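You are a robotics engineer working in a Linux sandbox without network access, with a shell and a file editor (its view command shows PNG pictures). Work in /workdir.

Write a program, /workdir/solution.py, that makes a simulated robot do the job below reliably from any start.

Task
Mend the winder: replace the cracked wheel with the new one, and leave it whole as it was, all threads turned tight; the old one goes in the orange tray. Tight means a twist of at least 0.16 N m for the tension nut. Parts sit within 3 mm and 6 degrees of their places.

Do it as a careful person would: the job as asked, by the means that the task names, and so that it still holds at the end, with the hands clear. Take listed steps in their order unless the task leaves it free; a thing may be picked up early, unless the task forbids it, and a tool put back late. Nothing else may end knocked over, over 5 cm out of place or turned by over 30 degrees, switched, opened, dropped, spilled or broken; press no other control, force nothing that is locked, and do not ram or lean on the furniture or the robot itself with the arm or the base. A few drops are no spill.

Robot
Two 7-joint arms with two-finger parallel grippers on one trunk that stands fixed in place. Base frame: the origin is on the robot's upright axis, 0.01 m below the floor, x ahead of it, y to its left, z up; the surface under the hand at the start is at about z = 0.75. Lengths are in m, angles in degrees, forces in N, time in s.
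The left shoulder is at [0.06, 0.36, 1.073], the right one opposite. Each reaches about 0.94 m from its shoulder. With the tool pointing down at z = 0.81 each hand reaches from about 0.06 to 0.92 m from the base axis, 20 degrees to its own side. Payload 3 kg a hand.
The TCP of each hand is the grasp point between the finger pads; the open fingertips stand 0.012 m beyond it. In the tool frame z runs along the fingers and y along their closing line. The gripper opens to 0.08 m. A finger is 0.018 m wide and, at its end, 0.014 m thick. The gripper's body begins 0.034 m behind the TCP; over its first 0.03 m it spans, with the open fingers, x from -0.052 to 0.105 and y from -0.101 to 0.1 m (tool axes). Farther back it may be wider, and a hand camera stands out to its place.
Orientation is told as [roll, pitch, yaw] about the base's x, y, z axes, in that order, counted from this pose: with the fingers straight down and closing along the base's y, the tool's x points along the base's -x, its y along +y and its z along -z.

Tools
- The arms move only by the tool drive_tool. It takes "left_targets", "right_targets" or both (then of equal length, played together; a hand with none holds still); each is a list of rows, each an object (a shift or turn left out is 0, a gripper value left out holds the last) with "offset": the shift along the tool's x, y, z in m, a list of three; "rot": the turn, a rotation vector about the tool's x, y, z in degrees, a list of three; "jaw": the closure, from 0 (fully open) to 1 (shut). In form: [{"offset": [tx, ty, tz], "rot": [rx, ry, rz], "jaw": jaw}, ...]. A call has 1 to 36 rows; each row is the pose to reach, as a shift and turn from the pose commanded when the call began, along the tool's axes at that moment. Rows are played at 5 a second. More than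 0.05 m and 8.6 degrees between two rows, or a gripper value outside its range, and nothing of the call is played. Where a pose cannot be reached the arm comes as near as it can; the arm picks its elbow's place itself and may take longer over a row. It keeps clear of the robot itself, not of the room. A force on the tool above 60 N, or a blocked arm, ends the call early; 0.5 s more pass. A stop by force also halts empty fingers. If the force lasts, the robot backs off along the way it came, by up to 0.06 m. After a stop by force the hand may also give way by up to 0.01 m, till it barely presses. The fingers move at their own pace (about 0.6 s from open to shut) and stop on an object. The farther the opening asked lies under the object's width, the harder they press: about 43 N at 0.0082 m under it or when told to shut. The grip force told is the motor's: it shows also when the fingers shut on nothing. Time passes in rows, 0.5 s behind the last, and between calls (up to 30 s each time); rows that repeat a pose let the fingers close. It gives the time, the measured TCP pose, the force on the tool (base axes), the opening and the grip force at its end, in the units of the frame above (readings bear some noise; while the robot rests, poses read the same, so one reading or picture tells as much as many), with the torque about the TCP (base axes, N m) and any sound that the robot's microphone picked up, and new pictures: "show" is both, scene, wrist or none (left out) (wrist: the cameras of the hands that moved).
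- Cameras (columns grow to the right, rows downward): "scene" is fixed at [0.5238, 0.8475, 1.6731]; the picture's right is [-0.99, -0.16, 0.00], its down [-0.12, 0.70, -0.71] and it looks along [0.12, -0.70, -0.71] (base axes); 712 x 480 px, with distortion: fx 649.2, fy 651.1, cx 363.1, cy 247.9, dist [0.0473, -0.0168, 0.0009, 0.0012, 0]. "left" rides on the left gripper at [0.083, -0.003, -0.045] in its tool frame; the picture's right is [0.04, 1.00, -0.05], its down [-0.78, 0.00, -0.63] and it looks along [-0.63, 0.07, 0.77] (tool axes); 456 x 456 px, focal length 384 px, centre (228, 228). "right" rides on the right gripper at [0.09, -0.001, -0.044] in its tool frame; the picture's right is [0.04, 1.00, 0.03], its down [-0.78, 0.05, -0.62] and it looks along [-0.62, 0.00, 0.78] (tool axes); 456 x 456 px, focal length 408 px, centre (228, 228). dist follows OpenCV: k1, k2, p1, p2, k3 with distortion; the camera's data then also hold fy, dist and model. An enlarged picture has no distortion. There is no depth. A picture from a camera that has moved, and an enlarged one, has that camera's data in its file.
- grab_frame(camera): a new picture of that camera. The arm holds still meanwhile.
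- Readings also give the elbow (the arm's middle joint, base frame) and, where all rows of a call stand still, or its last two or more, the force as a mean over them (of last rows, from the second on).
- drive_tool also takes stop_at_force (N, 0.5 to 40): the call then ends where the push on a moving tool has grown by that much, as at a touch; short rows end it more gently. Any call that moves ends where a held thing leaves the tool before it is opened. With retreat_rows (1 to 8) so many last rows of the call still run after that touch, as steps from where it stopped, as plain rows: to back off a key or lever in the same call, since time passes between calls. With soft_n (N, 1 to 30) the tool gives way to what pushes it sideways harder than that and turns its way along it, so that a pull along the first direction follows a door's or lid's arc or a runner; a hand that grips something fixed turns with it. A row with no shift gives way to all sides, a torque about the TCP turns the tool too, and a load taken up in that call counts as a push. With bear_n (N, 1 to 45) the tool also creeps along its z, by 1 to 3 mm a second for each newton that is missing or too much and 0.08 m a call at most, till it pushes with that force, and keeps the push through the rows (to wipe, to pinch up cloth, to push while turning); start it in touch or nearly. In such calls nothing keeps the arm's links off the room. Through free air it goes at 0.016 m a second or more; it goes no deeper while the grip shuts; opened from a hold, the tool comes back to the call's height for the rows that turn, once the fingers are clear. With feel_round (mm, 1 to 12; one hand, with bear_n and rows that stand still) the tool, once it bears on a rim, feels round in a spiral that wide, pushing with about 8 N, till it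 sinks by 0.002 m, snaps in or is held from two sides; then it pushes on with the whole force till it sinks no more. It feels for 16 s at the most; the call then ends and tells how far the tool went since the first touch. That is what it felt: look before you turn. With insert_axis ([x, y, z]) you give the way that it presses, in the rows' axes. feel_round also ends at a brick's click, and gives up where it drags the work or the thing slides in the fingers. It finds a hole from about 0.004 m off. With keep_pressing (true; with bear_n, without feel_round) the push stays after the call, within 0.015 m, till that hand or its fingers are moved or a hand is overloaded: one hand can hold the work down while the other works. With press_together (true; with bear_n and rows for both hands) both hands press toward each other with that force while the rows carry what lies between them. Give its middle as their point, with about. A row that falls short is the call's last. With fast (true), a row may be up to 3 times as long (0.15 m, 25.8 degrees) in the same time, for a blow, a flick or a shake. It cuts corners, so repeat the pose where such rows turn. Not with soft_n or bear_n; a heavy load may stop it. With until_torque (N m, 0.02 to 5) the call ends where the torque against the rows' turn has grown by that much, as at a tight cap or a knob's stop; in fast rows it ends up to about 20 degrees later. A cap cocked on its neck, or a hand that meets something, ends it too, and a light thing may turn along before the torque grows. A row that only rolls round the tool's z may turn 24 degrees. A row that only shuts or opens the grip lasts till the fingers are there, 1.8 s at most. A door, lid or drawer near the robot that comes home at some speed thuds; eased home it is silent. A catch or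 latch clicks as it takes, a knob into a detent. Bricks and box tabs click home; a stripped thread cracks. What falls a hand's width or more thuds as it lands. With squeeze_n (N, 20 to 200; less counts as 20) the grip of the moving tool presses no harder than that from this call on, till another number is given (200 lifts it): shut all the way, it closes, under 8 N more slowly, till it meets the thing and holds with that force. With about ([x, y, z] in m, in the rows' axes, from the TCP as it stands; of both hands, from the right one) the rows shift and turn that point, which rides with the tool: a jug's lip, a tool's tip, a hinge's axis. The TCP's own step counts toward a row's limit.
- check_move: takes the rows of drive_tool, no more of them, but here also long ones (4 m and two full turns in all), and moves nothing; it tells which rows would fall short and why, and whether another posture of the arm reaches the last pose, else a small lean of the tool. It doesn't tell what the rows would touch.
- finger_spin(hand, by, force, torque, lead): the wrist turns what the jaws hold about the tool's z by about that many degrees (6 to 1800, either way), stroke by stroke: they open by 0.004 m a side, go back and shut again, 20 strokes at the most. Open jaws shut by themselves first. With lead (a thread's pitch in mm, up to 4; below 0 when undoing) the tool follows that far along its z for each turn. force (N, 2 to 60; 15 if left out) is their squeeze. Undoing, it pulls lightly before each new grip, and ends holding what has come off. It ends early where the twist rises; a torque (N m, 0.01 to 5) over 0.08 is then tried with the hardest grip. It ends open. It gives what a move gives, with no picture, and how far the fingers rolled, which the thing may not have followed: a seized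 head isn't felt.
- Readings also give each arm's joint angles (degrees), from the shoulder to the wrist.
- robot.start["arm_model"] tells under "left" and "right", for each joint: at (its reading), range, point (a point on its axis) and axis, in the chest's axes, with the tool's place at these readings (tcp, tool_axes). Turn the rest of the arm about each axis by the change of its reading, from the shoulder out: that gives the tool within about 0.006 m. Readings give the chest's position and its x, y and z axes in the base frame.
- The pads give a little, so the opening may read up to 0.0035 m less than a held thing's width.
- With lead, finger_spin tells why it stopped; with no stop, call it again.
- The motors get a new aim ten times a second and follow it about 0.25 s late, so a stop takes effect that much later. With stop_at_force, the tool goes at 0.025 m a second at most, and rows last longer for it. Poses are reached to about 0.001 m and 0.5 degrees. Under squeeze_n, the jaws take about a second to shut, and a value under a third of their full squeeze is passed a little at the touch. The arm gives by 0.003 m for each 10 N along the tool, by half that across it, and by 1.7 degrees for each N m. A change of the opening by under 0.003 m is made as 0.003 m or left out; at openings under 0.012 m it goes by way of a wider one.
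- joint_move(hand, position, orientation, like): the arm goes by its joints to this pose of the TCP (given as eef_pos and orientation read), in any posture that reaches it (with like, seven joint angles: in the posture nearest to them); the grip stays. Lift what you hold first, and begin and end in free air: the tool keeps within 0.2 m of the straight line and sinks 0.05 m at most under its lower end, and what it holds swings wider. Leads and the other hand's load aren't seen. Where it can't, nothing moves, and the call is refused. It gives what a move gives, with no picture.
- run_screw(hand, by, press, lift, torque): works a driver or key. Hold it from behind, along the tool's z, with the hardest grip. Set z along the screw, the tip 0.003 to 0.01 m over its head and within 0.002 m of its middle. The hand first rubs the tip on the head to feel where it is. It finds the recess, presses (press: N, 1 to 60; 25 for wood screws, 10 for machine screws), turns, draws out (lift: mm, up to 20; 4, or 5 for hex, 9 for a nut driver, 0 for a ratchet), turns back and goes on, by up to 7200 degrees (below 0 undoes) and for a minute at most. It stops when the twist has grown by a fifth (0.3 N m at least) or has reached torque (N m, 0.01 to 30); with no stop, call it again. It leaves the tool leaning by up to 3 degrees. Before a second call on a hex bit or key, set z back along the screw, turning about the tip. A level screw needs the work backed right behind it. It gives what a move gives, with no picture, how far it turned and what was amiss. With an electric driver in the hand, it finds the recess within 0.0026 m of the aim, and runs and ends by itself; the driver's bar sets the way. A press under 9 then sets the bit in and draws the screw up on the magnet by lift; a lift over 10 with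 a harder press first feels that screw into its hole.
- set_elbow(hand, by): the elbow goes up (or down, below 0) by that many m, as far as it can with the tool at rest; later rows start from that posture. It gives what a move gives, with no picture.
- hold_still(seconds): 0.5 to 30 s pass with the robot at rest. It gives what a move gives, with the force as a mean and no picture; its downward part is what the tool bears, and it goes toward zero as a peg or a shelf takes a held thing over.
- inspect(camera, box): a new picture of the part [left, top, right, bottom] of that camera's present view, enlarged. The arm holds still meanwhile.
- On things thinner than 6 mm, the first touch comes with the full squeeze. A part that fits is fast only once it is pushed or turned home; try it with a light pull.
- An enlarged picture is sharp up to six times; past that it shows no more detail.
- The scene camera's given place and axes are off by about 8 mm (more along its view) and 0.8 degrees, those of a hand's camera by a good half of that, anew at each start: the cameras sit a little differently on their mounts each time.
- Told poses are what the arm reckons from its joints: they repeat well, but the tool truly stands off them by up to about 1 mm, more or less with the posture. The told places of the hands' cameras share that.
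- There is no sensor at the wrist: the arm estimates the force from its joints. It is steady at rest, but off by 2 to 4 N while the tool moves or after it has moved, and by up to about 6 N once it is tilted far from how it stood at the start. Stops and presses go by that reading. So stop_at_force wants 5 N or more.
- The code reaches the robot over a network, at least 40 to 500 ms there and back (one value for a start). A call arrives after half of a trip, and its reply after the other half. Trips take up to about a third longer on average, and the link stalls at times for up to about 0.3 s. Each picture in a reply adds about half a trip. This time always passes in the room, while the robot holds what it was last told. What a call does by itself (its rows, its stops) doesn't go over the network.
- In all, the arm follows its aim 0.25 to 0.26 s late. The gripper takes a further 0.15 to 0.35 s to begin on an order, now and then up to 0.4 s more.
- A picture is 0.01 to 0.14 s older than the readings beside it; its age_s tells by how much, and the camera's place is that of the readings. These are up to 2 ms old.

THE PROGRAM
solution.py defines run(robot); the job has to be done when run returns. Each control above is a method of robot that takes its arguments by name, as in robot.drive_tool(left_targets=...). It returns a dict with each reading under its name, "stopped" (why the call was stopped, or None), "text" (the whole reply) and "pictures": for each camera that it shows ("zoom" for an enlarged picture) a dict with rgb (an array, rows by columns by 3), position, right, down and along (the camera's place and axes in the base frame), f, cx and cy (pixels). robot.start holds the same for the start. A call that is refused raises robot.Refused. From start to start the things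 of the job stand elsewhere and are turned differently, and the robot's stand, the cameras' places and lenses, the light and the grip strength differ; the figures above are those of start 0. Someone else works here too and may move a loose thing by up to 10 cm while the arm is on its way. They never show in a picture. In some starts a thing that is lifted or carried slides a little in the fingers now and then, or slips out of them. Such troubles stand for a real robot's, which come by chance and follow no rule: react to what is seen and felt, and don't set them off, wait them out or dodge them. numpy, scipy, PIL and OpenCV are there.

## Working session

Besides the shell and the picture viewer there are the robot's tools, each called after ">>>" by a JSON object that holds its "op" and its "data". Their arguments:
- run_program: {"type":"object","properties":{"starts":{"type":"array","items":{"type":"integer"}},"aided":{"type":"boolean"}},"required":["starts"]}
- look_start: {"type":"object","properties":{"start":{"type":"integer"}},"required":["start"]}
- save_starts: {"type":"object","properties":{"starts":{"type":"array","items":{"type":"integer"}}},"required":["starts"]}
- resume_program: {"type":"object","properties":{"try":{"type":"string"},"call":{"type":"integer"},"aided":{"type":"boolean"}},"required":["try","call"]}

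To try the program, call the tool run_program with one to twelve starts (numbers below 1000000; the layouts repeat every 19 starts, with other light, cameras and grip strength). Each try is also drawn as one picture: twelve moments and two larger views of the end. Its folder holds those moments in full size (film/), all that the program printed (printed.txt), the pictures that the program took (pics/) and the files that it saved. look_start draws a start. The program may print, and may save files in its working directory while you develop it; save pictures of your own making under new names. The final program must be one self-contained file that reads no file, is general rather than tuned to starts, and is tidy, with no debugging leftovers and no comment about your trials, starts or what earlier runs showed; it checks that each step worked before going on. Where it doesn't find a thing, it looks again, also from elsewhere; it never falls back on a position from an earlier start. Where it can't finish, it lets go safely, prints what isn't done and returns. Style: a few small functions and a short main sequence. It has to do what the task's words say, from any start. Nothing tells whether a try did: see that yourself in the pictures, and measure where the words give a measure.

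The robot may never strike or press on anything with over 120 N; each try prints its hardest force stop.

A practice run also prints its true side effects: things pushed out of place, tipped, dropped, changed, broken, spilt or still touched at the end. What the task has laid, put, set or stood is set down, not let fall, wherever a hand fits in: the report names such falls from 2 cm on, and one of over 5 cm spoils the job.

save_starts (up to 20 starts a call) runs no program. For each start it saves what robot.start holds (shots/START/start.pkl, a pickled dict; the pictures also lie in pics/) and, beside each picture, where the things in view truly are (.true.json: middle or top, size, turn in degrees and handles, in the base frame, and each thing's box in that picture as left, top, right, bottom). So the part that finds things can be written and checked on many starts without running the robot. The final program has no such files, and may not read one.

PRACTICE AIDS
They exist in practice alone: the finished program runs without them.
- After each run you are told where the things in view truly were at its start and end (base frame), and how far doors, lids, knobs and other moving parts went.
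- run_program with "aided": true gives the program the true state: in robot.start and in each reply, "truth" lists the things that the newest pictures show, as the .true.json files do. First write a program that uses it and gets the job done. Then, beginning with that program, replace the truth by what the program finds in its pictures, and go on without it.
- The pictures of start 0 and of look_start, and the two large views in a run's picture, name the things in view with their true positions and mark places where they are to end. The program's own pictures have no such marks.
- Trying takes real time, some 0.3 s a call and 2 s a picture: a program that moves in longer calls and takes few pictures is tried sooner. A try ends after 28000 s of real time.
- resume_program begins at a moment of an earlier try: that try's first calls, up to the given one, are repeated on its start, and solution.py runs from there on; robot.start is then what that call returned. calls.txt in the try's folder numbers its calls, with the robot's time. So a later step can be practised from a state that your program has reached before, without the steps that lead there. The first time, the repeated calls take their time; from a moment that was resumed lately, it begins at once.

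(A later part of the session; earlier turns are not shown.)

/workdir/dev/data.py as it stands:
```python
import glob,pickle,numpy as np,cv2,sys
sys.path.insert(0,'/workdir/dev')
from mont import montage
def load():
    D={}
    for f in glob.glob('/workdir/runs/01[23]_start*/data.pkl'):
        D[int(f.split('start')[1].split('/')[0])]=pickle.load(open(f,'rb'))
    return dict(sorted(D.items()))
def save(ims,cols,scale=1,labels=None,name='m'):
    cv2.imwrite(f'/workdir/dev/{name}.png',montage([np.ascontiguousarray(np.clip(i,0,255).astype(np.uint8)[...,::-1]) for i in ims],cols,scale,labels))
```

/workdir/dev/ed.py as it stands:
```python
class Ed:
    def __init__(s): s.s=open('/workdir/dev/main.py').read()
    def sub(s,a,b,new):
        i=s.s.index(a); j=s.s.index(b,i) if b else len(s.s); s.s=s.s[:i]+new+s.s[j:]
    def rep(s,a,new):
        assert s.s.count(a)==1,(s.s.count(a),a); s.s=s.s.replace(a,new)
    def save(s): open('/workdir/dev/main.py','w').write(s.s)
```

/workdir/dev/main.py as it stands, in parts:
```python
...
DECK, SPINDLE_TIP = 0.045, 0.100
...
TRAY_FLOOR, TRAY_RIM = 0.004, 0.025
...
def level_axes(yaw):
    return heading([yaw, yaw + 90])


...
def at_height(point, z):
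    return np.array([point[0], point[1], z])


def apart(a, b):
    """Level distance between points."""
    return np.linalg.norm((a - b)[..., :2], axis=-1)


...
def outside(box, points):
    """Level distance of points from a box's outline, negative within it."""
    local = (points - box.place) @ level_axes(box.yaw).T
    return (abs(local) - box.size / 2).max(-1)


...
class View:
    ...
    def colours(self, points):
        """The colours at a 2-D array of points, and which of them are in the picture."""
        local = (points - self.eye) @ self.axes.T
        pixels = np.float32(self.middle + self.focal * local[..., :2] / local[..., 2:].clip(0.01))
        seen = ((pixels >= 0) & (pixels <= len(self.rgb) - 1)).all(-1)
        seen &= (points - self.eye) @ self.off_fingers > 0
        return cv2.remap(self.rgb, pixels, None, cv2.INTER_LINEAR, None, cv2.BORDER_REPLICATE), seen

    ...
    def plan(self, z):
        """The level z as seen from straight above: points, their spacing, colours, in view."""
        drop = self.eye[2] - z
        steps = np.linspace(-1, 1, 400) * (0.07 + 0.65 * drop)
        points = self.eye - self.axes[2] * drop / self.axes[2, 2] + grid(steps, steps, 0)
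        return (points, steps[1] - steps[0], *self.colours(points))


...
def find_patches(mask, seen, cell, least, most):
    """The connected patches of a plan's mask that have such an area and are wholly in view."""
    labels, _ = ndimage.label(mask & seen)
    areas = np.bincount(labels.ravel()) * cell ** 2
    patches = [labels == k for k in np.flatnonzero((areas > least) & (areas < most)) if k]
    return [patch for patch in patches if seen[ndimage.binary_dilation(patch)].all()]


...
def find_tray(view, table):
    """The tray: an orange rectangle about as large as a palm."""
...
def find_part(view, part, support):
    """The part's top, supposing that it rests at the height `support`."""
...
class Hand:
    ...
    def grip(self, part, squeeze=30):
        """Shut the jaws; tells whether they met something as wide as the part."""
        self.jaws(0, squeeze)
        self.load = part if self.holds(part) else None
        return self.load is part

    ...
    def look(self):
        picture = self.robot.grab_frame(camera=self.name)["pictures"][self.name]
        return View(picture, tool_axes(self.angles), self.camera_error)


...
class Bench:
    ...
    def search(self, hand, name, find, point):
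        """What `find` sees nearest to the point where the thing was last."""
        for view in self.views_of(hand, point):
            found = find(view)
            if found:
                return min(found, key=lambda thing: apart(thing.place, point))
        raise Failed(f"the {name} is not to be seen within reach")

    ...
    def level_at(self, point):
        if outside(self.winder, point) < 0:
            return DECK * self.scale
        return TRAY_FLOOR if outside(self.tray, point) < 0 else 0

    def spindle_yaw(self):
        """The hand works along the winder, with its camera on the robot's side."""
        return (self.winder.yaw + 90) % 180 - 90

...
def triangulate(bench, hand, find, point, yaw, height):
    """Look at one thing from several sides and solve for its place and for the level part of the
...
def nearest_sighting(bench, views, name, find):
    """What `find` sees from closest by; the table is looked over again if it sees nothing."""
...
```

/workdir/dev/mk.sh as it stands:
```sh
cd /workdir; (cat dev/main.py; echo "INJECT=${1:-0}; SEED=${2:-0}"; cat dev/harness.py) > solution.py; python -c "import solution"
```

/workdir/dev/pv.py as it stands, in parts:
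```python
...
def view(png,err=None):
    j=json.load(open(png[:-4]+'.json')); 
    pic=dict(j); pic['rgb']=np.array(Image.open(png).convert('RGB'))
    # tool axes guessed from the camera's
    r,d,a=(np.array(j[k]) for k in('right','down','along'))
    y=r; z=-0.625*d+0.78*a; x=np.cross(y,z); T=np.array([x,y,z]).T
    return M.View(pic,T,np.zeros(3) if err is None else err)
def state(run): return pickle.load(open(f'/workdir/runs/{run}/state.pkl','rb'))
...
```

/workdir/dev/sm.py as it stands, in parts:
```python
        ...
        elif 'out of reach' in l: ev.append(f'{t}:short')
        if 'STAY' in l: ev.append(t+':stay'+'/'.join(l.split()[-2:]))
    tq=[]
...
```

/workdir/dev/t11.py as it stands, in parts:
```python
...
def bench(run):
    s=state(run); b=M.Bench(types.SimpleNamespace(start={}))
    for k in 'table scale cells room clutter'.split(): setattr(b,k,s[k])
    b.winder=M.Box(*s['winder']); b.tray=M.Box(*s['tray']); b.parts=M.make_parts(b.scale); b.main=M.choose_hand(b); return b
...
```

```bash
cd /workdir && awk 'length>100{print FILENAME":"NR": "$0}' dev/main.py; python -m pyflakes dev/main.py 2>&1 | head; grep -n "pick_up\|> park\|lay_in_tray\|free_spot" runs/031_start106/log.txt | cut -c1-140 | sed -n 8,40p
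```

```text
dev/main.py:222:         if 0.075 < min(size) and max(size) < 0.17 and cv2.contourArea(outline) > 0.85 * np.prod(size):
dev/main.py:531:             found += [c for c in find_part(view, part, self.table + level) if self.level_at(c.place) == level]
dev/main.py:552:                                       lambda view: find_winder(view, self.table, self.scale, 0.05), last)
dev/main.py:575:             detail = np.linalg.norm(ndimage.gaussian_laplace(np.sqrt(rgb), 1.2, axes=(0, 1)), axis=2)
dev/main.py:576:             marks, _ = ndimage.label(detail > max(0.1, 3.5 * np.median(detail[seen])), np.ones((3, 3)))
dev/main.py:588:         depth = ndimage.distance_transform_edt(~level & ~ndimage.binary_erosion(known, iterations=7)) * cell - 0.014
dev/main.py:609:         """Bare table near the winder where `hand` can take these poses and `taker` pick the part up."""
dev/main.py:668:     top = nearest_sighting(bench, views, wheel.name, lambda view: find_part(view, wheel, bench.table))
dev/main.py:692:     """Find the things, choose the working hand, and measure its camera, the table and the winder."""
dev/main.py:695:         bench.winder = nearest_sighting(bench, views, "winder", lambda view: find_winder(view, bench.table))
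dev/main.py:788:         return min(grip.margin, 4 * grip.margin) - 0.012 * bool(grip.pitch) + 0.011 * (hand is taker)
dev/main.py:932:     return any(outside(bench.tray, c.place) < -part.radius for c in find_part(hand.look(), part, place[2]))
python3.13: No module named pyflakes
184:268.7 #140    < free_spot ([ 0.676  -0.174   0.7301] (0.015 76.8 0))
206:303.1 #153   > park  right disc
207:303.1 #153    > free_spot  disc right ((0 0)) right
208:303.1 #153    < free_spot ([ 0.716  -0.23    0.7301] (0.015 -3.791 0))
218:315.9 #158  > bring  wheel lay_in_tray
230:336.0 #166   > lay_in_tray  right wheel
271:465.5 #226   < lay_in_tray False
272:465.5 #226   > park  right wheel right
273:465.5 #226    > free_spot  wheel right ((0 0)) right
274:465.5 #226    < free_spot ([ 0.82   -0.222   0.7301] (0.015 10.29 0))
283:479.7 #231   > pick_up  wheel[ 0.82   -0.222   0.7301] left
294:497.1 #241   < pick_up right
295:497.1 #241   > park  right wheel[ 0.8197 -0.2222  0.7301] left
296:497.1 #241    > free_spot  wheel[ 0.8197 -0.2222  0.7301] right ((0 0)) left
297:497.1 #241    < free_spot ([0.66   0.138  0.7301] (0.00716 -5.307 0))
306:510.5 #246   > pick_up  wheel[0.66   0.138  0.7301] left
323:539.1 #263   < pick_up None
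324:539.1 #263   > pick_up  wheel[0.6638 0.1323 0.7301] left
334:559.1 #272   < pick_up left
335:559.1 #272   > lay_in_tray  left wheel[0.6599 0.1376 0.7301]
350:576.4 #283   < lay_in_tray True
353:576.4 #283   > pick_up  wheel[0.8456 0.082  0.7301] right
368:603.0 #297   < pick_up left
369:603.0 #297   > park  left wheel[0.8456 0.081  0.7301] right
370:603.0 #297    > free_spot  wheel[0.8456 0.081  0.7301] left ((0 25)) right
371:603.0 #297    < free_spot ([ 0.652  -0.238   0.7301] (0.0117 -210.3 25))
381:618.5 #303   > pick_up  wheel[ 0.652  -0.238   0.7301] right
394:646.3 #315   < pick_up right
407:665.8 #322   > pick_up  disc[ 0.716  -0.23    0.7301] right
418:683.9 #332   < pick_up right
432:703.5 #340   > pick_up  spring[ 0.676  -0.174   0.7301] right
443:723.9 #350   < pick_up right
463:753.3 #362   > pick_up  nut[ 0.764  -0.174   0.7301] right
```

```bash
cd /workdir && sed -n 230,272p runs/031_start106/log.txt | cut -c1-150; sed -n 335,350p runs/031_start106/log.txt | cut -c1-150; grep -n "nearest_sighting" runs/031_start106/log.txt | cut -c1-160
```

```text
336.0 #166   > lay_in_tray  right wheel
338.8 #167      . r 10  0.4449 -0.1835 h0.1808 [0.0, 0.2, 24.6] F [3.5, 2.3, 0.6] Mz -0.08 w 0.0372 26.2 q -1 -5 26 151 4 33 -3
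338.8 #167    > search  right tray <lambda> [ 0.481  -0.1661  0.7341]
340.7 #169       . r 4  0.4817 -0.1663 h0.2603 [0.0, 0.2, 24.6] F [1.5, 0.6, 1.1] Mz -0.03 w 0.0372 26.4 q -1 -9 25 140 5 48 -4
344.5 #171       . r 13  0.4802 -0.1653 h0.2197 [-0.2, 0.1, 114.6] F [1.2, 1.2, 2.0] Mz 0.0 w 0.0372 26.4 q 6 -4 19 143 2 40 -91
350.4 #173       . r 24  0.4814 -0.1667 h0.2204 [0.2, 0.0, -64.8] F [1.1, 0.9, -0.9] Mz -0.08 w 0.0372 26.6 q 0 -4 25 143 3 41 88
358.5 #175       . r 35  0.4813 -0.1661 h0.2598 [0.0, 0.0, -156.0] F [0.4, 2.4, 0.6] Mz -0.09 w 0.0372 26.2 q 12 -8 13 141 2 47 -181
365.1 #177       . r 27  0.3860 -0.3997 h0.3203 [-0.3, 0.3, 0.4] F [0.6, 1.4, -1.2] Mz -0.04 w 0.0372 26.7 q -31 -42 23 157 17 64 -22
367.6 #179       . r 6  0.3853 -0.2008 h0.3209 [0.4, 0.2, 0.0] F [0.8, 1.2, -0.4] Mz 0.01 w 0.0372 26.7 q -20 -43 42 151 30 67 1
367.6 #180    < search ([ 0.4672 -0.171   0.7341] 1.975 [0.0648 0.0971])
369.8 #181      . r 5  0.4320 -0.1877 h0.1803 [-0.1, -0.2, 24.8] F [2.3, 1.5, 1.2] Mz -0.04 w 0.0372 26.0 q -31 -12 58 154 18 34 -13
369.8 #181    > search  right tray <lambda> [ 0.4672 -0.171   0.7341]
371.9 #183       . r 4  0.4665 -0.1713 h0.2598 [-0.1, -0.2, 24.8] F [-0.6, 2.0, 0.0] Mz -0.01 w 0.0372 26.2 q -28 -18 53 143 18 49 -14
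375.6 #185       . r 13  0.4673 -0.1708 h0.2199 [0.0, 0.1, 114.6] F [1.8, 1.2, 0.5] Mz 0.1 w 0.0372 26.2 q -18 -8 43 145 8 41 -96
381.6 #187       . r 24  0.4674 -0.1709 h0.2202 [0.0, 0.1, -64.9] F [1.1, 1.6, 2.3] Mz 0.03 w 0.0372 26.5 q -43 -16 69 145 22 43 74
389.8 #189       . r 35  0.4672 -0.1714 h0.2600 [0.0, -0.2, -155.5] F [0.5, 1.3, 0.7] Mz -0.01 w 0.0372 26.6 q -2 -12 27 143 7 48 -185
389.8 #190    < search ([ 0.2731 -0.1622  0.7341] 90 [0.1023 0.0614])
395.8 #191      . r 22  0.2456 -0.1881 h0.1805 [0.0, 0.1, 42.9] F [1.5, 1.6, 0.7] Mz 0.04 w 0.0372 26.6 q -14 -99 80 174 81 100 -51
395.8 #191    > search  right tray <lambda> [ 0.2731 -0.1622  0.7341]
397.8 #193       . r 4  0.2713 -0.1639 h0.2596 [0.0, -0.2, 43.0] F [0.7, 0.2, 1.1] Mz 0.01 w 0.0372 26.8 q -20 -83 62 164 61 91 -49
401.6 #195       . r 13  0.2731 -0.1618 h0.2198 [0.1, -0.1, 132.6] F [2.3, 1.2, 0.8] Mz 0.07 w 0.0372 25.5 q -12 -66 64 168 59 72 -133
407.5 #197       . r 24  0.2734 -0.1619 h0.2199 [0.1, 0.2, -46.5] F [1.5, 0.7, -0.1] Mz -0.04 w 0.0372 26.3 q -20 -84 70 166 69 89 39
415.6 #199       . r 35  0.2731 -0.1626 h0.2602 [0.2, 0.1, -137.6] F [1.1, 1.8, -0.6] Mz -0.05 w 0.0372 26.2 q 12 -50 35 168 30 60 -203
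422.6 #201       . r 29  0.3852 -0.3989 h0.3212 [-0.4, -0.1, 0.4] F [1.6, 2.8, -0.1] Mz -0.04 w 0.0372 26.5 q -65 -63 50 154 44 80 -45
424.9 #203       . r 6  0.3864 -0.1998 h0.3204 [0.4, 0.0, -0.1] F [0.9, 1.1, 0.5] Mz 0.06 w 0.0372 26.4 q -48 -72 59 148 55 90 -20
424.9 #204    < search ([ 0.4635 -0.1709  0.7341] 90 [0.0962 0.0693])
427.1 #205      . r 5  0.4266 -0.1893 h0.1801 [0.0, 0.2, 25.2] F [1.7, 0.5, 1.5] Mz 0.06 w 0.0372 25.8 q -57 -64 84 148 71 71 -48
427.1 #205    > search  right tray <lambda> [ 0.4635 -0.1709  0.7341]
429.1 #207       . r 4  0.4638 -0.1708 h0.2601 [0.0, 0.2, 25.2] F [0.8, 1.6, 0.2] Mz 0.06 w 0.0372 26.2 q -60 -62 76 138 61 78 -44
432.8 #209       . r 13  0.4636 -0.1709 h0.2196 [-0.1, 0.0, 114.9] F [0.7, 1.0, 1.1] Mz 0.1 w 0.0372 26.5 q -58 -46 82 142 55 61 -129
438.7 #211       . r 24  0.4636 -0.1704 h0.2198 [0.3, 0.0, -64.6] F [0.9, 1.4, 0.6] Mz -0.06 w 0.0372 25.8 q -63 -73 81 140 72 83 42
446.9 #213       . r 35  0.4637 -0.1712 h0.2604 [0.3, -0.2, -155.0] F [1.5, 2.4, -0.4] Mz -0.11 w 0.0372 25.8 q -40 -25 64 143 28 52 -201
453.5 #215       . r 27  0.3852 -0.4000 h0.3189 [0.2, 0.0, 0.4] F [2.7, 1.9, -0.7] Mz 0.01 w 0.0372 26.3 q -70 -67 53 154 48 84 -49
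456.1 #217       . r 7  0.3858 -0.1996 h0.3199 [0.0, 0.0, -0.2] F [0.6, 0.9, -0.6] Mz -0.03 w 0.0372 26.4 q -52 -78 60 147 58 95 -23
458.6 #219       . r 6  0.3853 -0.0003 h0.3203 [0.0, 0.0, -0.1] F [2.4, 0.6, -0.1] Mz 0.09 w 0.0372 26.5 q -50 -78 69 126 68 99 0
461.0 #221       . r 6  0.5806 -0.0006 h0.3199 [-0.1, 0.0, -0.2] F [1.1, 0.4, 0.7] Mz 0.07 w 0.0372 26.2 q -84 -71 81 96 70 96 -2
461.0 #222    < search ([0.7703 0.1827 0.7341] 9.462 [0.0908 0.1019])
463.5 #223      . r 7  0.6944 0.1259 h0.1801 [0.2, -0.3, 37.7] F [2.8, 1.5, -1.2] Mz 0.1 w 0.0372 26.3 q -120 -82 101 39 76 89 -16
463.5 #223    > search  right tray <lambda> [0.7703 0.1827 0.7341]
465.5 #225       . r 4  0.6895 0.1212 h0.2596 [0.2, 0.1, 37.7] F [1.9, 0.8, 1.3] Mz 0.04 w 0.0372 26.3 q -123 -76 100 33 74 96 -14
465.5 #226    < search ([0.7681 0.1807 0.7341] 8.915 [0.0921 0.1027])
465.5 #226   < lay_in_tray False
465.5 #226   > park  right wheel right
559.1 #272   > lay_in_tray  left wheel[0.6599 0.1376 0.7301]
560.8 #273      . l 4  0.7305 0.1903 h0.1790 [0.0, 0.1, -14.2] F [0.7, 1.8, -2.6] Mz 0.06 w 0.0372 26.1 q 4 36 12 92 -8 53 5
560.8 #273    > search  left tray <lambda> [0.7681 0.1807 0.7341]
560.8 #274    < search ([0.7708 0.1741 0.7341] 9.09 [0.0906 0.1036])
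562.4 #275      . l 2  0.7313 0.1843 h0.1800 [0.0, 0.1, -14.7] F [0.0, 0.7, -0.7] Mz -0.08 w 0.0372 26.3 q 5 36 12 92 -8 53 5
562.4 #275    > search  left tray <lambda> [0.7708 0.1741 0.7341]
562.4 #276    < search ([0.7715 0.1748 0.7341] 8.915 [0.0891 0.1039])
562.4 #276    > set_down  left wheel[0.6599 0.1376 0.7301] [0.7715 0.1748 0.7341] (-0.02812 -14.59 0)
564.3 #277       . l 3  0.7719 0.1741 h0.1450 [0.0, 0.0, -14.7] F [0.2, 2.1, -2.6] Mz 0.21 w 0.0372 26.3 q 7 47 11 78 -9 56 5
566.3 #278       . l 6  0.7713 0.1752 h0.0529 [0.0, 0.0, -14.7] F [-0.5, 0.3, -1.9] Mz -0.01 w 0.0372 26.5 q 8 56 9 77 -10 48 5
571.9 #279       . l 28 stop_=6 0.7724 0.1750 h0.0221 [-0.1, 0.1, -14.7] F [0.6, 2.4, -1.3] Mz 0.14 w 0.0372 26.9 q 8 60 9 74 -10 47 5 TOUCH
573.3 #280       . l 8 stop_=6 0.7718 0.1747 h0.0223 [0.0, 0.0, -14.7] F [1.6, 2.3, -0.2] Mz 0.0 w 0.0372 25.7 q 8 59 9 75 -10 47 5 TOUCH
574.5 #281       . l 1 squee=30 0.7718 0.1746 h0.0223 [0.0, 0.1, -14.7] F [1.6, 2.2, -0.5] Mz 0.0 w 0.0473 0.1 q 8 59 9 75 -10 47 5
574.5 #281    < set_down True
576.4 #282      . l 6  0.7712 0.1751 h0.1447 [0.0, 0.0, -14.7] F [0.6, 1.5, -2.1] Mz -0.06 w 0.0473 0.0 q 7 46 10 79 -9 56 4
576.4 #283   < lay_in_tray True
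16: 34.1 #26   > nearest_sighting  (     ) winder <lambda>
17: 34.1 #26   < nearest_sighting ([ 0.7113 -0.0101  0.7913] -7.253 [0.0889 0.1876])
18: 34.1 #26   > nearest_sighting  (     ) tray <lambda>
19: 34.1 #26   < nearest_sighting ([0.7678 0.1702 0.749 ] 8.746 [0.0886 0.1017])
20: 34.1 #26   > nearest_sighting  (     ) new wheel <lambda>
21: 34.1 #26   < nearest_sighting ([0.8332 0.079  0.7578] 0.0193 0.9592 light 1)
46: 80.9 #47   > nearest_sighting  (     ) tray <lambda>
47: 80.9 #47   < nearest_sighting ([ 0.481  -0.1661  0.7341] 85.14 [0.115  0.0669])
48: 80.9 #47   > nearest_sighting  (     ) new wheel <lambda>
49: 80.9 #47   < nearest_sighting ([0.8456 0.082  0.7433] 0.01984 0.9738 light 1)
```

```bash
cd /workdir && cat dev/pics.py; ls runs/031_start106/pics | head -80 | tr '\n' ' '; cat dev/t11.py | head -40
```

```text
"""montage of a run's pictures: RUN first last [scale]"""
import sys; sys.path.insert(0,'/workdir/dev')
from pv import *
from data import save
P=sorted(glob.glob(f'/workdir/runs/{sys.argv[1]}/pics/*.png'),key=lambda p:int(os.path.basename(p).split('_')[0]))[int(sys.argv[2]):int(sys.argv[3]) or None]
save([np.array(Image.open(p).convert('RGB')) for p in P],4,float(sys.argv[4]) if len(sys.argv)>4 else .65,[os.path.basename(p) for p in P])
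000_left.json 000_left.png 000_right.json 000_right.png 000_scene.json 000_scene.png 003_left.json 003_left.png 006_left.json 006_left.png 008_left.json 008_left.png 011_left.json 011_left.png 013_left.json 013_left.png 016_left.json 016_left.png 019_right.json 019_right.png 022_right.json 022_right.png 024_right.json 024_right.png 027_right.json 027_right.png 029_right.json 029_right.png 031_right.json 031_right.png 035_right.json 035_right.png 037_right.json 037_right.png 039_right.json 039_right.png 042_right.json 042_right.png 044_right.json 044_right.png 047_right.json 047_right.png 059_right.json 059_right.png 062_right.json 062_right.png 153_right.json 153_right.png 155_right.json 155_right.png 166_right.json 166_right.png 181_right.json 181_right.png 196_right.json 196_right.png 204_right.json 204_right.png 206_right.json 206_right.png 208_right.json 208_right.png 210_right.json 210_right.png 213_right.json 213_right.png 215_right.json 215_right.png 217_right.json 217_right.png 219_right.json 219_right.png 221_right.json 221_right.png 223_right.json 223_right.png 226_right.json 226_right.png 228_right.json 228_right.png import sys; sys.path.insert(0,'/workdir/dev')
from pv import *
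import types
def bench(run):
    s=state(run); b=M.Bench(types.SimpleNamespace(start={}))
    for k in 'table scale cells room clutter'.split(): setattr(b,k,s[k])
    b.winder=M.Box(*s['winder']); b.tray=M.Box(*s['tray']); b.parts=M.make_parts(b.scale); b.main=M.choose_hand(b); return b
if __name__=='__main__':
  for d in sum((sorted(glob.glob(f'/workdir/runs/{a}_start*')) for a in ('019','022','023')),[]):
    run=d.split('/')[-1]; b=bench(run); out=[]; seen=set()
    for m in re.finditer(r'> pick_up +(\w+)\[(.*?)\]',open(d+'/log.txt').read()):
        p={'nut':b.parts.nut,'spring':b.parts.spring,'disc':b.parts.disc,'wheel':b.parts.new_wheel}[m[1]]; p.place=np.array(m[2].split(),float)
        key=tuple((p.place*50).round())
        if key not in seen:
            seen.add(key); h,g=M.choose_grip(b,p,b.main)
            if g.margin<0.012 or g.pitch or '42' in run: out.append('%s%s:%s %.0f p%d'%(m[1],p.place[:2].round(2),h.name[0],g.margin*1e3,g.pitch))
        p.place=None
    if out: print(run,*out[:12])
```

```bash
cd /workdir && python dev/pics.py 031_start106 2 15 .7; cat dev/pv.py
```

```text
import json,sys,pickle,glob,numpy as np
sys.path.insert(0,'/workdir/dev')
from PIL import Image
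import main as M
def view(png,err=None):
    j=json.load(open(png[:-4]+'.json')); 
    pic=dict(j); pic['rgb']=np.array(Image.open(png).convert('RGB'))
    # tool axes guessed from the camera's
    r,d,a=(np.array(j[k]) for k in('right','down','along'))
    y=r; z=-0.625*d+0.78*a; x=np.cross(y,z); T=np.array([x,y,z]).T
    return M.View(pic,T,np.zeros(3) if err is None else err)
def state(run): return pickle.load(open(f'/workdir/runs/{run}/state.pkl','rb'))
import re,os
def looks(run):
    """(png, hand, call, truth dict) for each picture of an aided run"""
    d=f'/workdir/runs/{run}'
    calls=[int(l.split()[0]) for l in open(d+'/calls.txt') if 'grab_frame' in l or 'inspect' in l]
    pics=sorted((p for p in glob.glob(d+'/pics/*.png') if '/000_' not in p),key=lambda p:int(os.path.basename(p).split('_')[0]))
    total=int(open(d+'/calls.txt').read().split('\n')[-2].split()[0]); n=int(re.search(r'#(\d+)',[l for l in open(d+'/log.txt') if 'END cpu' in l][0])[1])
    if total-n>20: calls=[c-(total-n) for c in calls if c>total-n]; pics=pics[-len(calls):]
    ev=[]
    for l in open(d+'/log.txt'):
        m=re.match(r'\s*[\d.]+ #(\d+)\s+TRUE (.*?) (\[.*?\]) (\S+) (\S+)',l)
        if m: ev.append((int(m[1]),m[2],np.array(eval(m[3])),float(m[4]),float(m[5])))
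    out=[]
    for c,p in zip(calls,pics):
        out.append((p,'left' if 'left' in os.path.basename(p) else 'right',c,{n:(x,y,t) for k,n,x,y,t in ev if k<=c}))
    return out
```

View /workdir/dev/m.png

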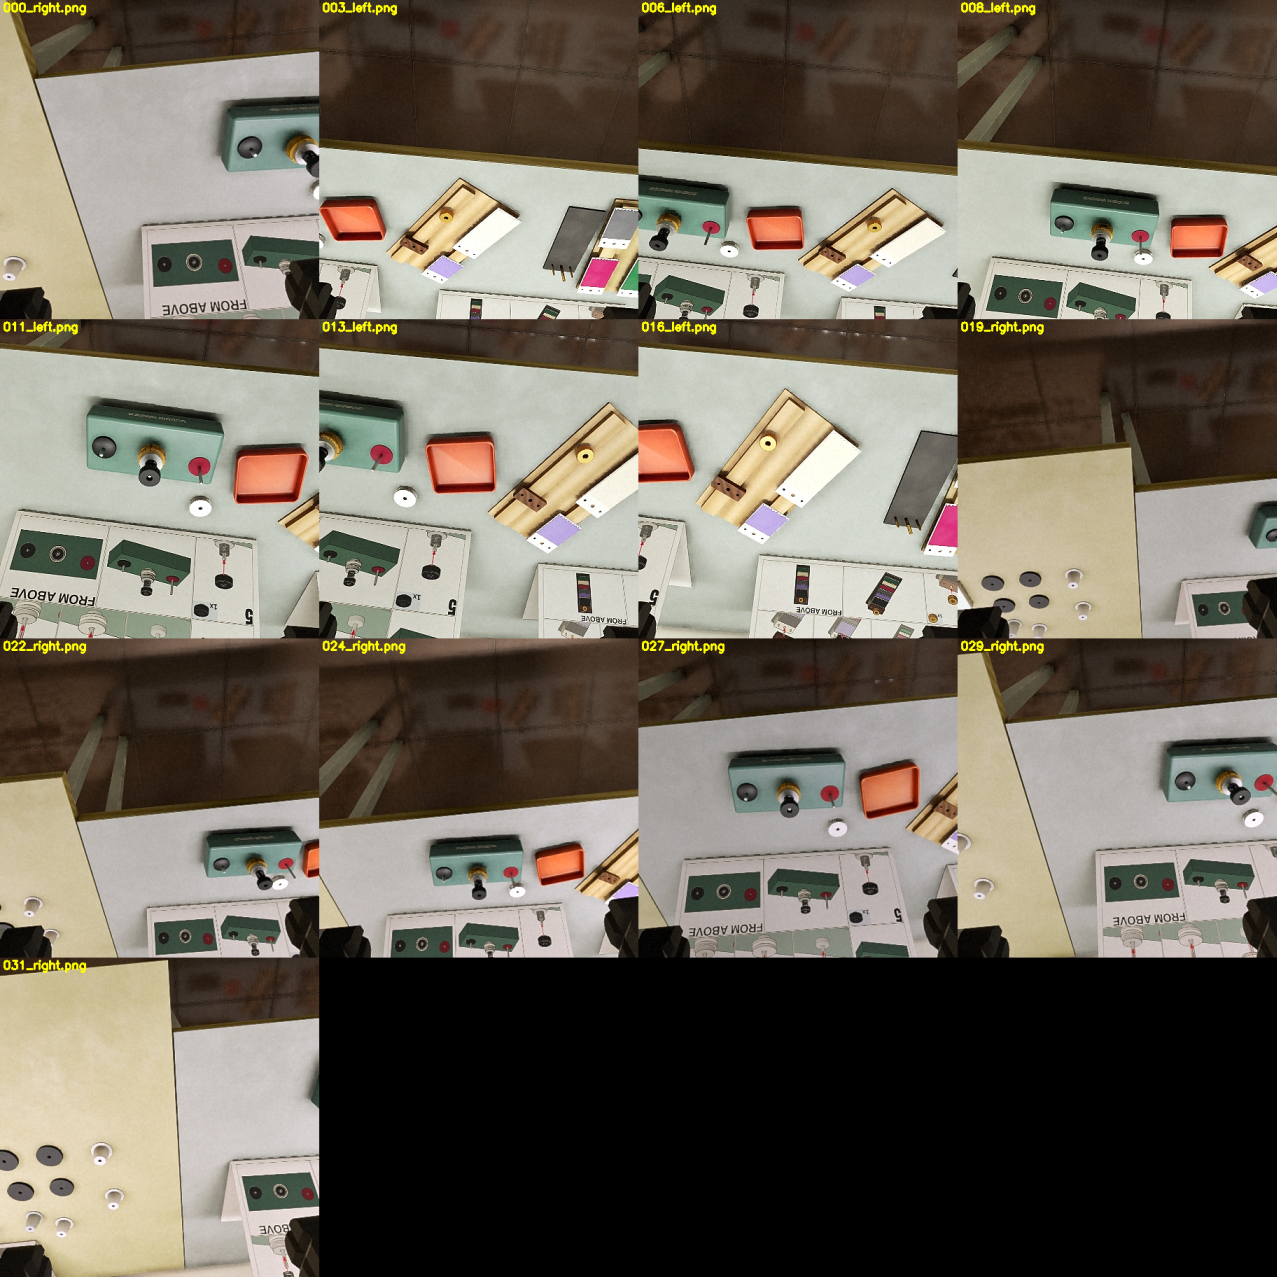

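```bash
cd /workdir && nproc; ls runs | cut -c1-3 | uniq -c | tr '\n' ' '; ls shots | wc -l; cat > dev/t12.py <<'EOF'
import sys; sys.path.insert(0,'/workdir/dev')
from pv import *
import cv2
from multiprocessing import Pool
def one(d):
    run=d.split('/')[-1]; out=[]
    if not os.path.exists(d+'/state.pkl'): return out
    s=state(run)
    if not s.get('tray'): return out
    for p in sorted(glob.glob(d+'/pics/*.png')):
        if 'scene' in p or 'zoom' in p: continue
        v=view(p); table=s['table']
        points, cell, rgb, seen = v.plan(table + M.TRAY_RIM / 2)
        orange = (rgb[..., 0] > 1.5 * rgb[..., 1]) & (rgb[..., 0] > 0.4 * np.median(rgb[seen]))
        for patch in M.find_patches(orange, seen, cell, 0.002, 0.025):
            outline = cv2.convexHull(np.float32(points[patch][:, :2]))
            middle, size, yaw = cv2.minAreaRect(outline)
            if 0.075 < min(size) and max(size) < 0.17 and cv2.contourArea(outline) > 0.85 * np.prod(size):
                place=M.at_height(middle,table); slant = M.level_axes(yaw) @ (place - v.eye) / (v.eye[2] - table)
                sz=sorted(size-M.TRAY_RIM*abs(slant)); c=np.median(rgb[patch],0)
                out.append((run+'/'+os.path.basename(p),M.apart(place,s['tray'][0]),*sz,c[0],np.percentile(rgb[patch][:,0]-rgb[patch][:,1],75),c[0]/c[1],patch.sum()*cell**2/np.prod(size)))
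    return out
if __name__=='__main__':
    D=[d for d in sorted(glob.glob('/workdir/runs/*')) if int(d.split('/')[-1][:3])>=15]
    R=sum(Pool(8).map(one,D),[]); pickle.dump(R,open('/tmp/tray.pkl','wb'))
    A=np.array([r[1:] for r in R]); np.set_printoptions(precision=3,suppress=True,linewidth=200)
    print(len(A)); print(np.percentile(A[A[:,0]<0.03],[0,1,5,50,95,99,100],axis=0))
    for r in R:
        if r[1]>0.03: print(r[0],np.array(r[1:]))
EOF
time python dev/t12.py | cut -c1-140 | head -90
```

```text
2
      1 002       1 004       1 005       1 006       1 007       1 008       4 009      12 010       1 011      10 012      12 013       2 014       3 015       1 016       1 017       1 018       8 019       1 020       1 021      12 022      12 023       1 024      10 025       1 026       1 027       1 028       8 029       1 030      12 031       1 032       1 033       1 034 39
370
[[  0.      0.072   0.097  91.119  55.627   1.599   0.237]
 [  0.      0.075   0.099  96.832  60.509   1.652   0.281]
 [  0.001   0.08    0.101 118.36   71.047   1.713   0.389]
 [  0.005   0.09    0.11  174.358  89.115   2.004   0.949]
 [  0.01    0.096   0.123 219.69  113.937   2.687   0.977]
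 [  0.014   0.099   0.126 226.407 130.927   2.898   0.981]
 [  0.018   0.1     0.13  239.    141.407   3.347   0.986]]
031_start106/022_right.png [ 0.448  0.067  0.115 42.853 16.469  1.566  0.495]
031_start106/024_right.png [ 0.353  0.066  0.141 43.506 16.531  1.564  0.436]
031_start106/217_right.png [ 0.464  0.066  0.101 40.306 15.549  1.564  0.505]
031_start106/244_right.png [ 0.465  0.064  0.099 39.839 15.466  1.572  0.52 ]
real	0m42.328s
user	1m14.660s
sys	0m7.521s
```

```bash
cd /workdir && sed -i 's|c\[0\]/c\[1\],patch.sum()\*cell\*\*2/np.prod(size)))|c[0]/c[1],np.median((rgb[...,0]/(rgb[...,1]+1))[patch])/np.median((rgb[...,0]/(rgb[...,1]+1))[M.ndimage.binary_dilation(patch,iterations=int(0.008/cell))\&~M.ndimage.binary_fill_holes(patch)])))|' dev/t12.py && python dev/t12.py | cut -c1-140 | head -90
```

```text
370
[[  0.      0.072   0.097  91.119  55.627   1.599   1.368]
 [  0.      0.075   0.099  96.832  60.509   1.652   1.522]
 [  0.001   0.08    0.101 118.36   71.047   1.713   1.585]
 [  0.005   0.09    0.11  174.358  89.115   2.004   1.863]
 [  0.01    0.096   0.123 219.69  113.937   2.687   2.449]
 [  0.014   0.099   0.126 226.407 130.927   2.898   2.644]
 [  0.018   0.1     0.13  239.    141.407   3.347   2.708]]
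031_start106/022_right.png [ 0.448  0.067  0.115 42.853 16.469  1.566  1.07 ]
031_start106/024_right.png [ 0.353  0.066  0.141 43.506 16.531  1.564  1.06 ]
031_start106/217_right.png [ 0.464  0.066  0.101 40.306 15.549  1.564  1.072]
031_start106/244_right.png [ 0.465  0.064  0.099 39.839 15.466  1.572  1.069]
```

```bash
cd /workdir && cat > /tmp/e.py <<'EOF'
import sys; sys.path.insert(0,'/workdir/dev')
from ed import Ed
e=Ed()
e.rep('''def find_winder(view, table, scale=1.03''','''def surround(patch, cell):
    filled = ndimage.binary_fill_holes(patch)
    return ndimage.binary_dilation(filled, iterations=int(0.008 / cell)) & ~filled


def find_winder(view, table, scale=1.03''')
e.sub('''    orange = (rgb[..., 0] > 1.5''','''            place = at_height(middle, table + TRAY_FLOOR)''','''    tint = rgb[..., 0] / rgb[..., 1].clip(1)
    orange = (tint > 1.5) & (rgb[..., 0] > 0.4 * np.median(rgb[seen]))
    found = []
    for patch in find_patches(orange, seen, cell, 0.002, 0.025):
        outline = cv2.convexHull(np.float32(points[patch][:, :2]))
        middle, size, yaw = cv2.minAreaRect(outline)
        if (0.075 < min(size) and max(size) < 0.17
                and cv2.contourArea(outline) > 0.85 * np.prod(size)
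                and np.median(tint[patch]) > 1.25 * np.median(tint[surround(patch, cell)])):
''')
e.rep('''        around = ndimage.binary_dilation(patch, iterations=int(0.008 / cell)) & ~patch
''','')
e.rep('np.median(grey[around])','np.median(grey[surround(patch, cell)])')
e.sub('''        found = []
        for level in (0, TRAY_FLOOR''','''    def level_at''','''        return [top for level in (0, TRAY_FLOOR, DECK * self.scale)
                for top in find_part(view, part, self.table + level)
                if self.level_at(top.place) == level]

    def see_winder(self, view):
        return find_winder(view, self.table, self.scale, 0.05)

    def see_tray(self, view):
        return find_tray(view, self.table)

''')
e.rep('''self.search(self.main, "winder",
                                      lambda view: find_winder(view, self.table, self.scale, 0.05), last)''','''self.search(self.main, "winder", self.see_winder, last)''')
e.rep('''self.search(hand, "tray", lambda view: find_tray(view, self.table), last)''','''self.search(hand, "tray", self.see_tray, last)''')
e.rep('''nearest_sighting(bench, views, "tray", lambda view: find_tray(view, bench.table))''','''nearest_sighting(bench, views, "tray", bench.see_tray)''')
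e.rep('''    top = nearest_sighting(bench, views, wheel.name, lambda view: find_part(view, wheel, bench.table))''','''    top = nearest_sighting(bench, views, wheel.name,
                           lambda view: find_part(view, wheel, bench.table))''')
e.rep('''        bench.winder = nearest_sighting(bench, views, "winder", lambda view: find_winder(view, bench.table))''','''        bench.winder = nearest_sighting(bench, views, "winder", any_winder)''')
e.rep('''        solved = triangulate(bench, bench.main, lambda view: find_winder(view, bench.table),
                             bench.winder.place, bench.spindle_yaw(), 0.205)''','''        solved = triangulate(bench, bench.main, any_winder, bench.winder.place,
                             bench.spindle_yaw(), 0.205)''')
e.rep('''    """Find the things, choose the working hand, and measure its camera, the table and the winder."""
''','''    """Find the things, choose the working hand, and measure its camera, table and winder."""
    def any_winder(view):
        return find_winder(view, bench.table)

''')
e.rep('''            rgb, seen = view.colours(cells)
            detail = np.linalg.norm(ndimage.gaussian_laplace(np.sqrt(rgb), 1.2, axes=(0, 1)), axis=2)
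            marks, _ = ndimage.label(detail > max(0.1, 3.5 * np.median(detail[seen])), np.ones((3, 3)))
            marked = (marks > 0) & (np.bincount(marks.ravel())[marks] > 12)
            use = seen & (apart(cells, view.eye) < nearest)
            nearest[use] = apart(cells, view.eye)[use]
            plain[use] = (~marked & (rgb.mean(-1) > 0.35 * np.percentile(view.rgb, 90)))[use]
''','''            blank, seen = find_blank(view, cells)
            use = seen & (apart(cells, view.eye) < nearest)
            nearest[use], plain[use] = apart(cells, view.eye)[use], blank[use]
''')
e.rep('''def still_there(view, part):''','''def find_blank(view, cells):
    """Which cells of a grid are neither dark nor near an edge, and which are in view."""
    rgb, seen = view.colours(cells)
    detail = np.linalg.norm(ndimage.gaussian_laplace(np.sqrt(rgb), 1.2, axes=(0, 1)), axis=2)
    marks, _ = ndimage.label(detail > max(0.1, 3.5 * np.median(detail[seen])), np.ones((3, 3)))
    marked = (marks > 0) & (np.bincount(marks.ravel())[marks] > 12)
    return ~marked & (rgb.mean(-1) > 0.35 * np.percentile(view.rgb, 90)), seen


def still_there(view, part):''')
e.rep('''        depth = ndimage.distance_transform_edt(~level & ~ndimage.binary_erosion(known, iterations=7)) * cell - 0.014
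''','''        unknown = ~level & ~ndimage.binary_erosion(known, iterations=7)
        depth = ndimage.distance_transform_edt(unknown) * cell - 0.014
''')
e.rep('''"""Bare table near the winder where `hand` can take these poses and `taker` pick the part up."""''','''"""Bare table near the winder where `hand` can take these poses and `taker` the part."""''')
e.rep('''        return min(grip.margin, 4 * grip.margin) - 0.012 * bool(grip.pitch) + 0.011 * (hand is taker)''','''        ease = 0.011 * (hand is taker) - 0.012 * bool(grip.pitch)
        return min(grip.margin, 4 * grip.margin) + ease''')
e.rep('''    return any(outside(bench.tray, c.place) < -part.radius for c in find_part(hand.look(), part, place[2]))''','''    return any(outside(bench.tray, top.place) < -part.radius
               for top in find_part(hand.look(), part, place[2]))''')
e.save()
EOF
python /tmp/e.py; awk 'length>100{print FILENAME":"NR": "$0}' dev/main.py; sed -i "s|        if 'STAY' in l: ev.append(t+':stay'+'/'.join(l.split()\[-2:\]))|        if 'STAY' in l and float(l.split()[-2])>0.7*float(l.split()[-1]): ev.append(t+':stay'+'/'.join(l.split()[-2:]))|" dev/sm.py; grep -n STAY dev/sm.py; sh dev/mk.sh; sed -n 232,250p dev/main.py
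```

```text
18:        if 'STAY' in l and float(l.split()[-2])>0.7*float(l.split()[-1]): ev.append(t+':stay'+'/'.join(l.split()[-2:]))
            slant = level_axes(yaw) @ (place - view.eye) / (view.eye[2] - table)
            found.append(Box(place, yaw, size - TRAY_RIM * abs(slant)))
    return found


def coil_axis(view, middle):
    """The bearing of a lying spring's axis, along which its coils show as the clearest stripes."""
    yaws, steps = np.arange(0, 180, 5), np.linspace(-0.006, 0.006, 49)
    window = grid(steps, 0.6 * steps, 0)[..., :2]
    profiles = [view.colours(middle + window @ level_axes(yaw))[0] for yaw in yaws]
    stripes = ndimage.gaussian_filter1d(np.sqrt(profiles).mean((2, 3)), 2, order=2)
    return yaws[stripes.std(1).argmax()]


def find_spring(view, part, support):
    """The spring: a dark patch of its size."""
    points, cell, rgb, seen = view.plan(support + part.height / 2)
    grey = rgb.max(-1)
    dark = grey < 0.55 * ndimage.grey_closing(grey, int(0.045 / cell))
```

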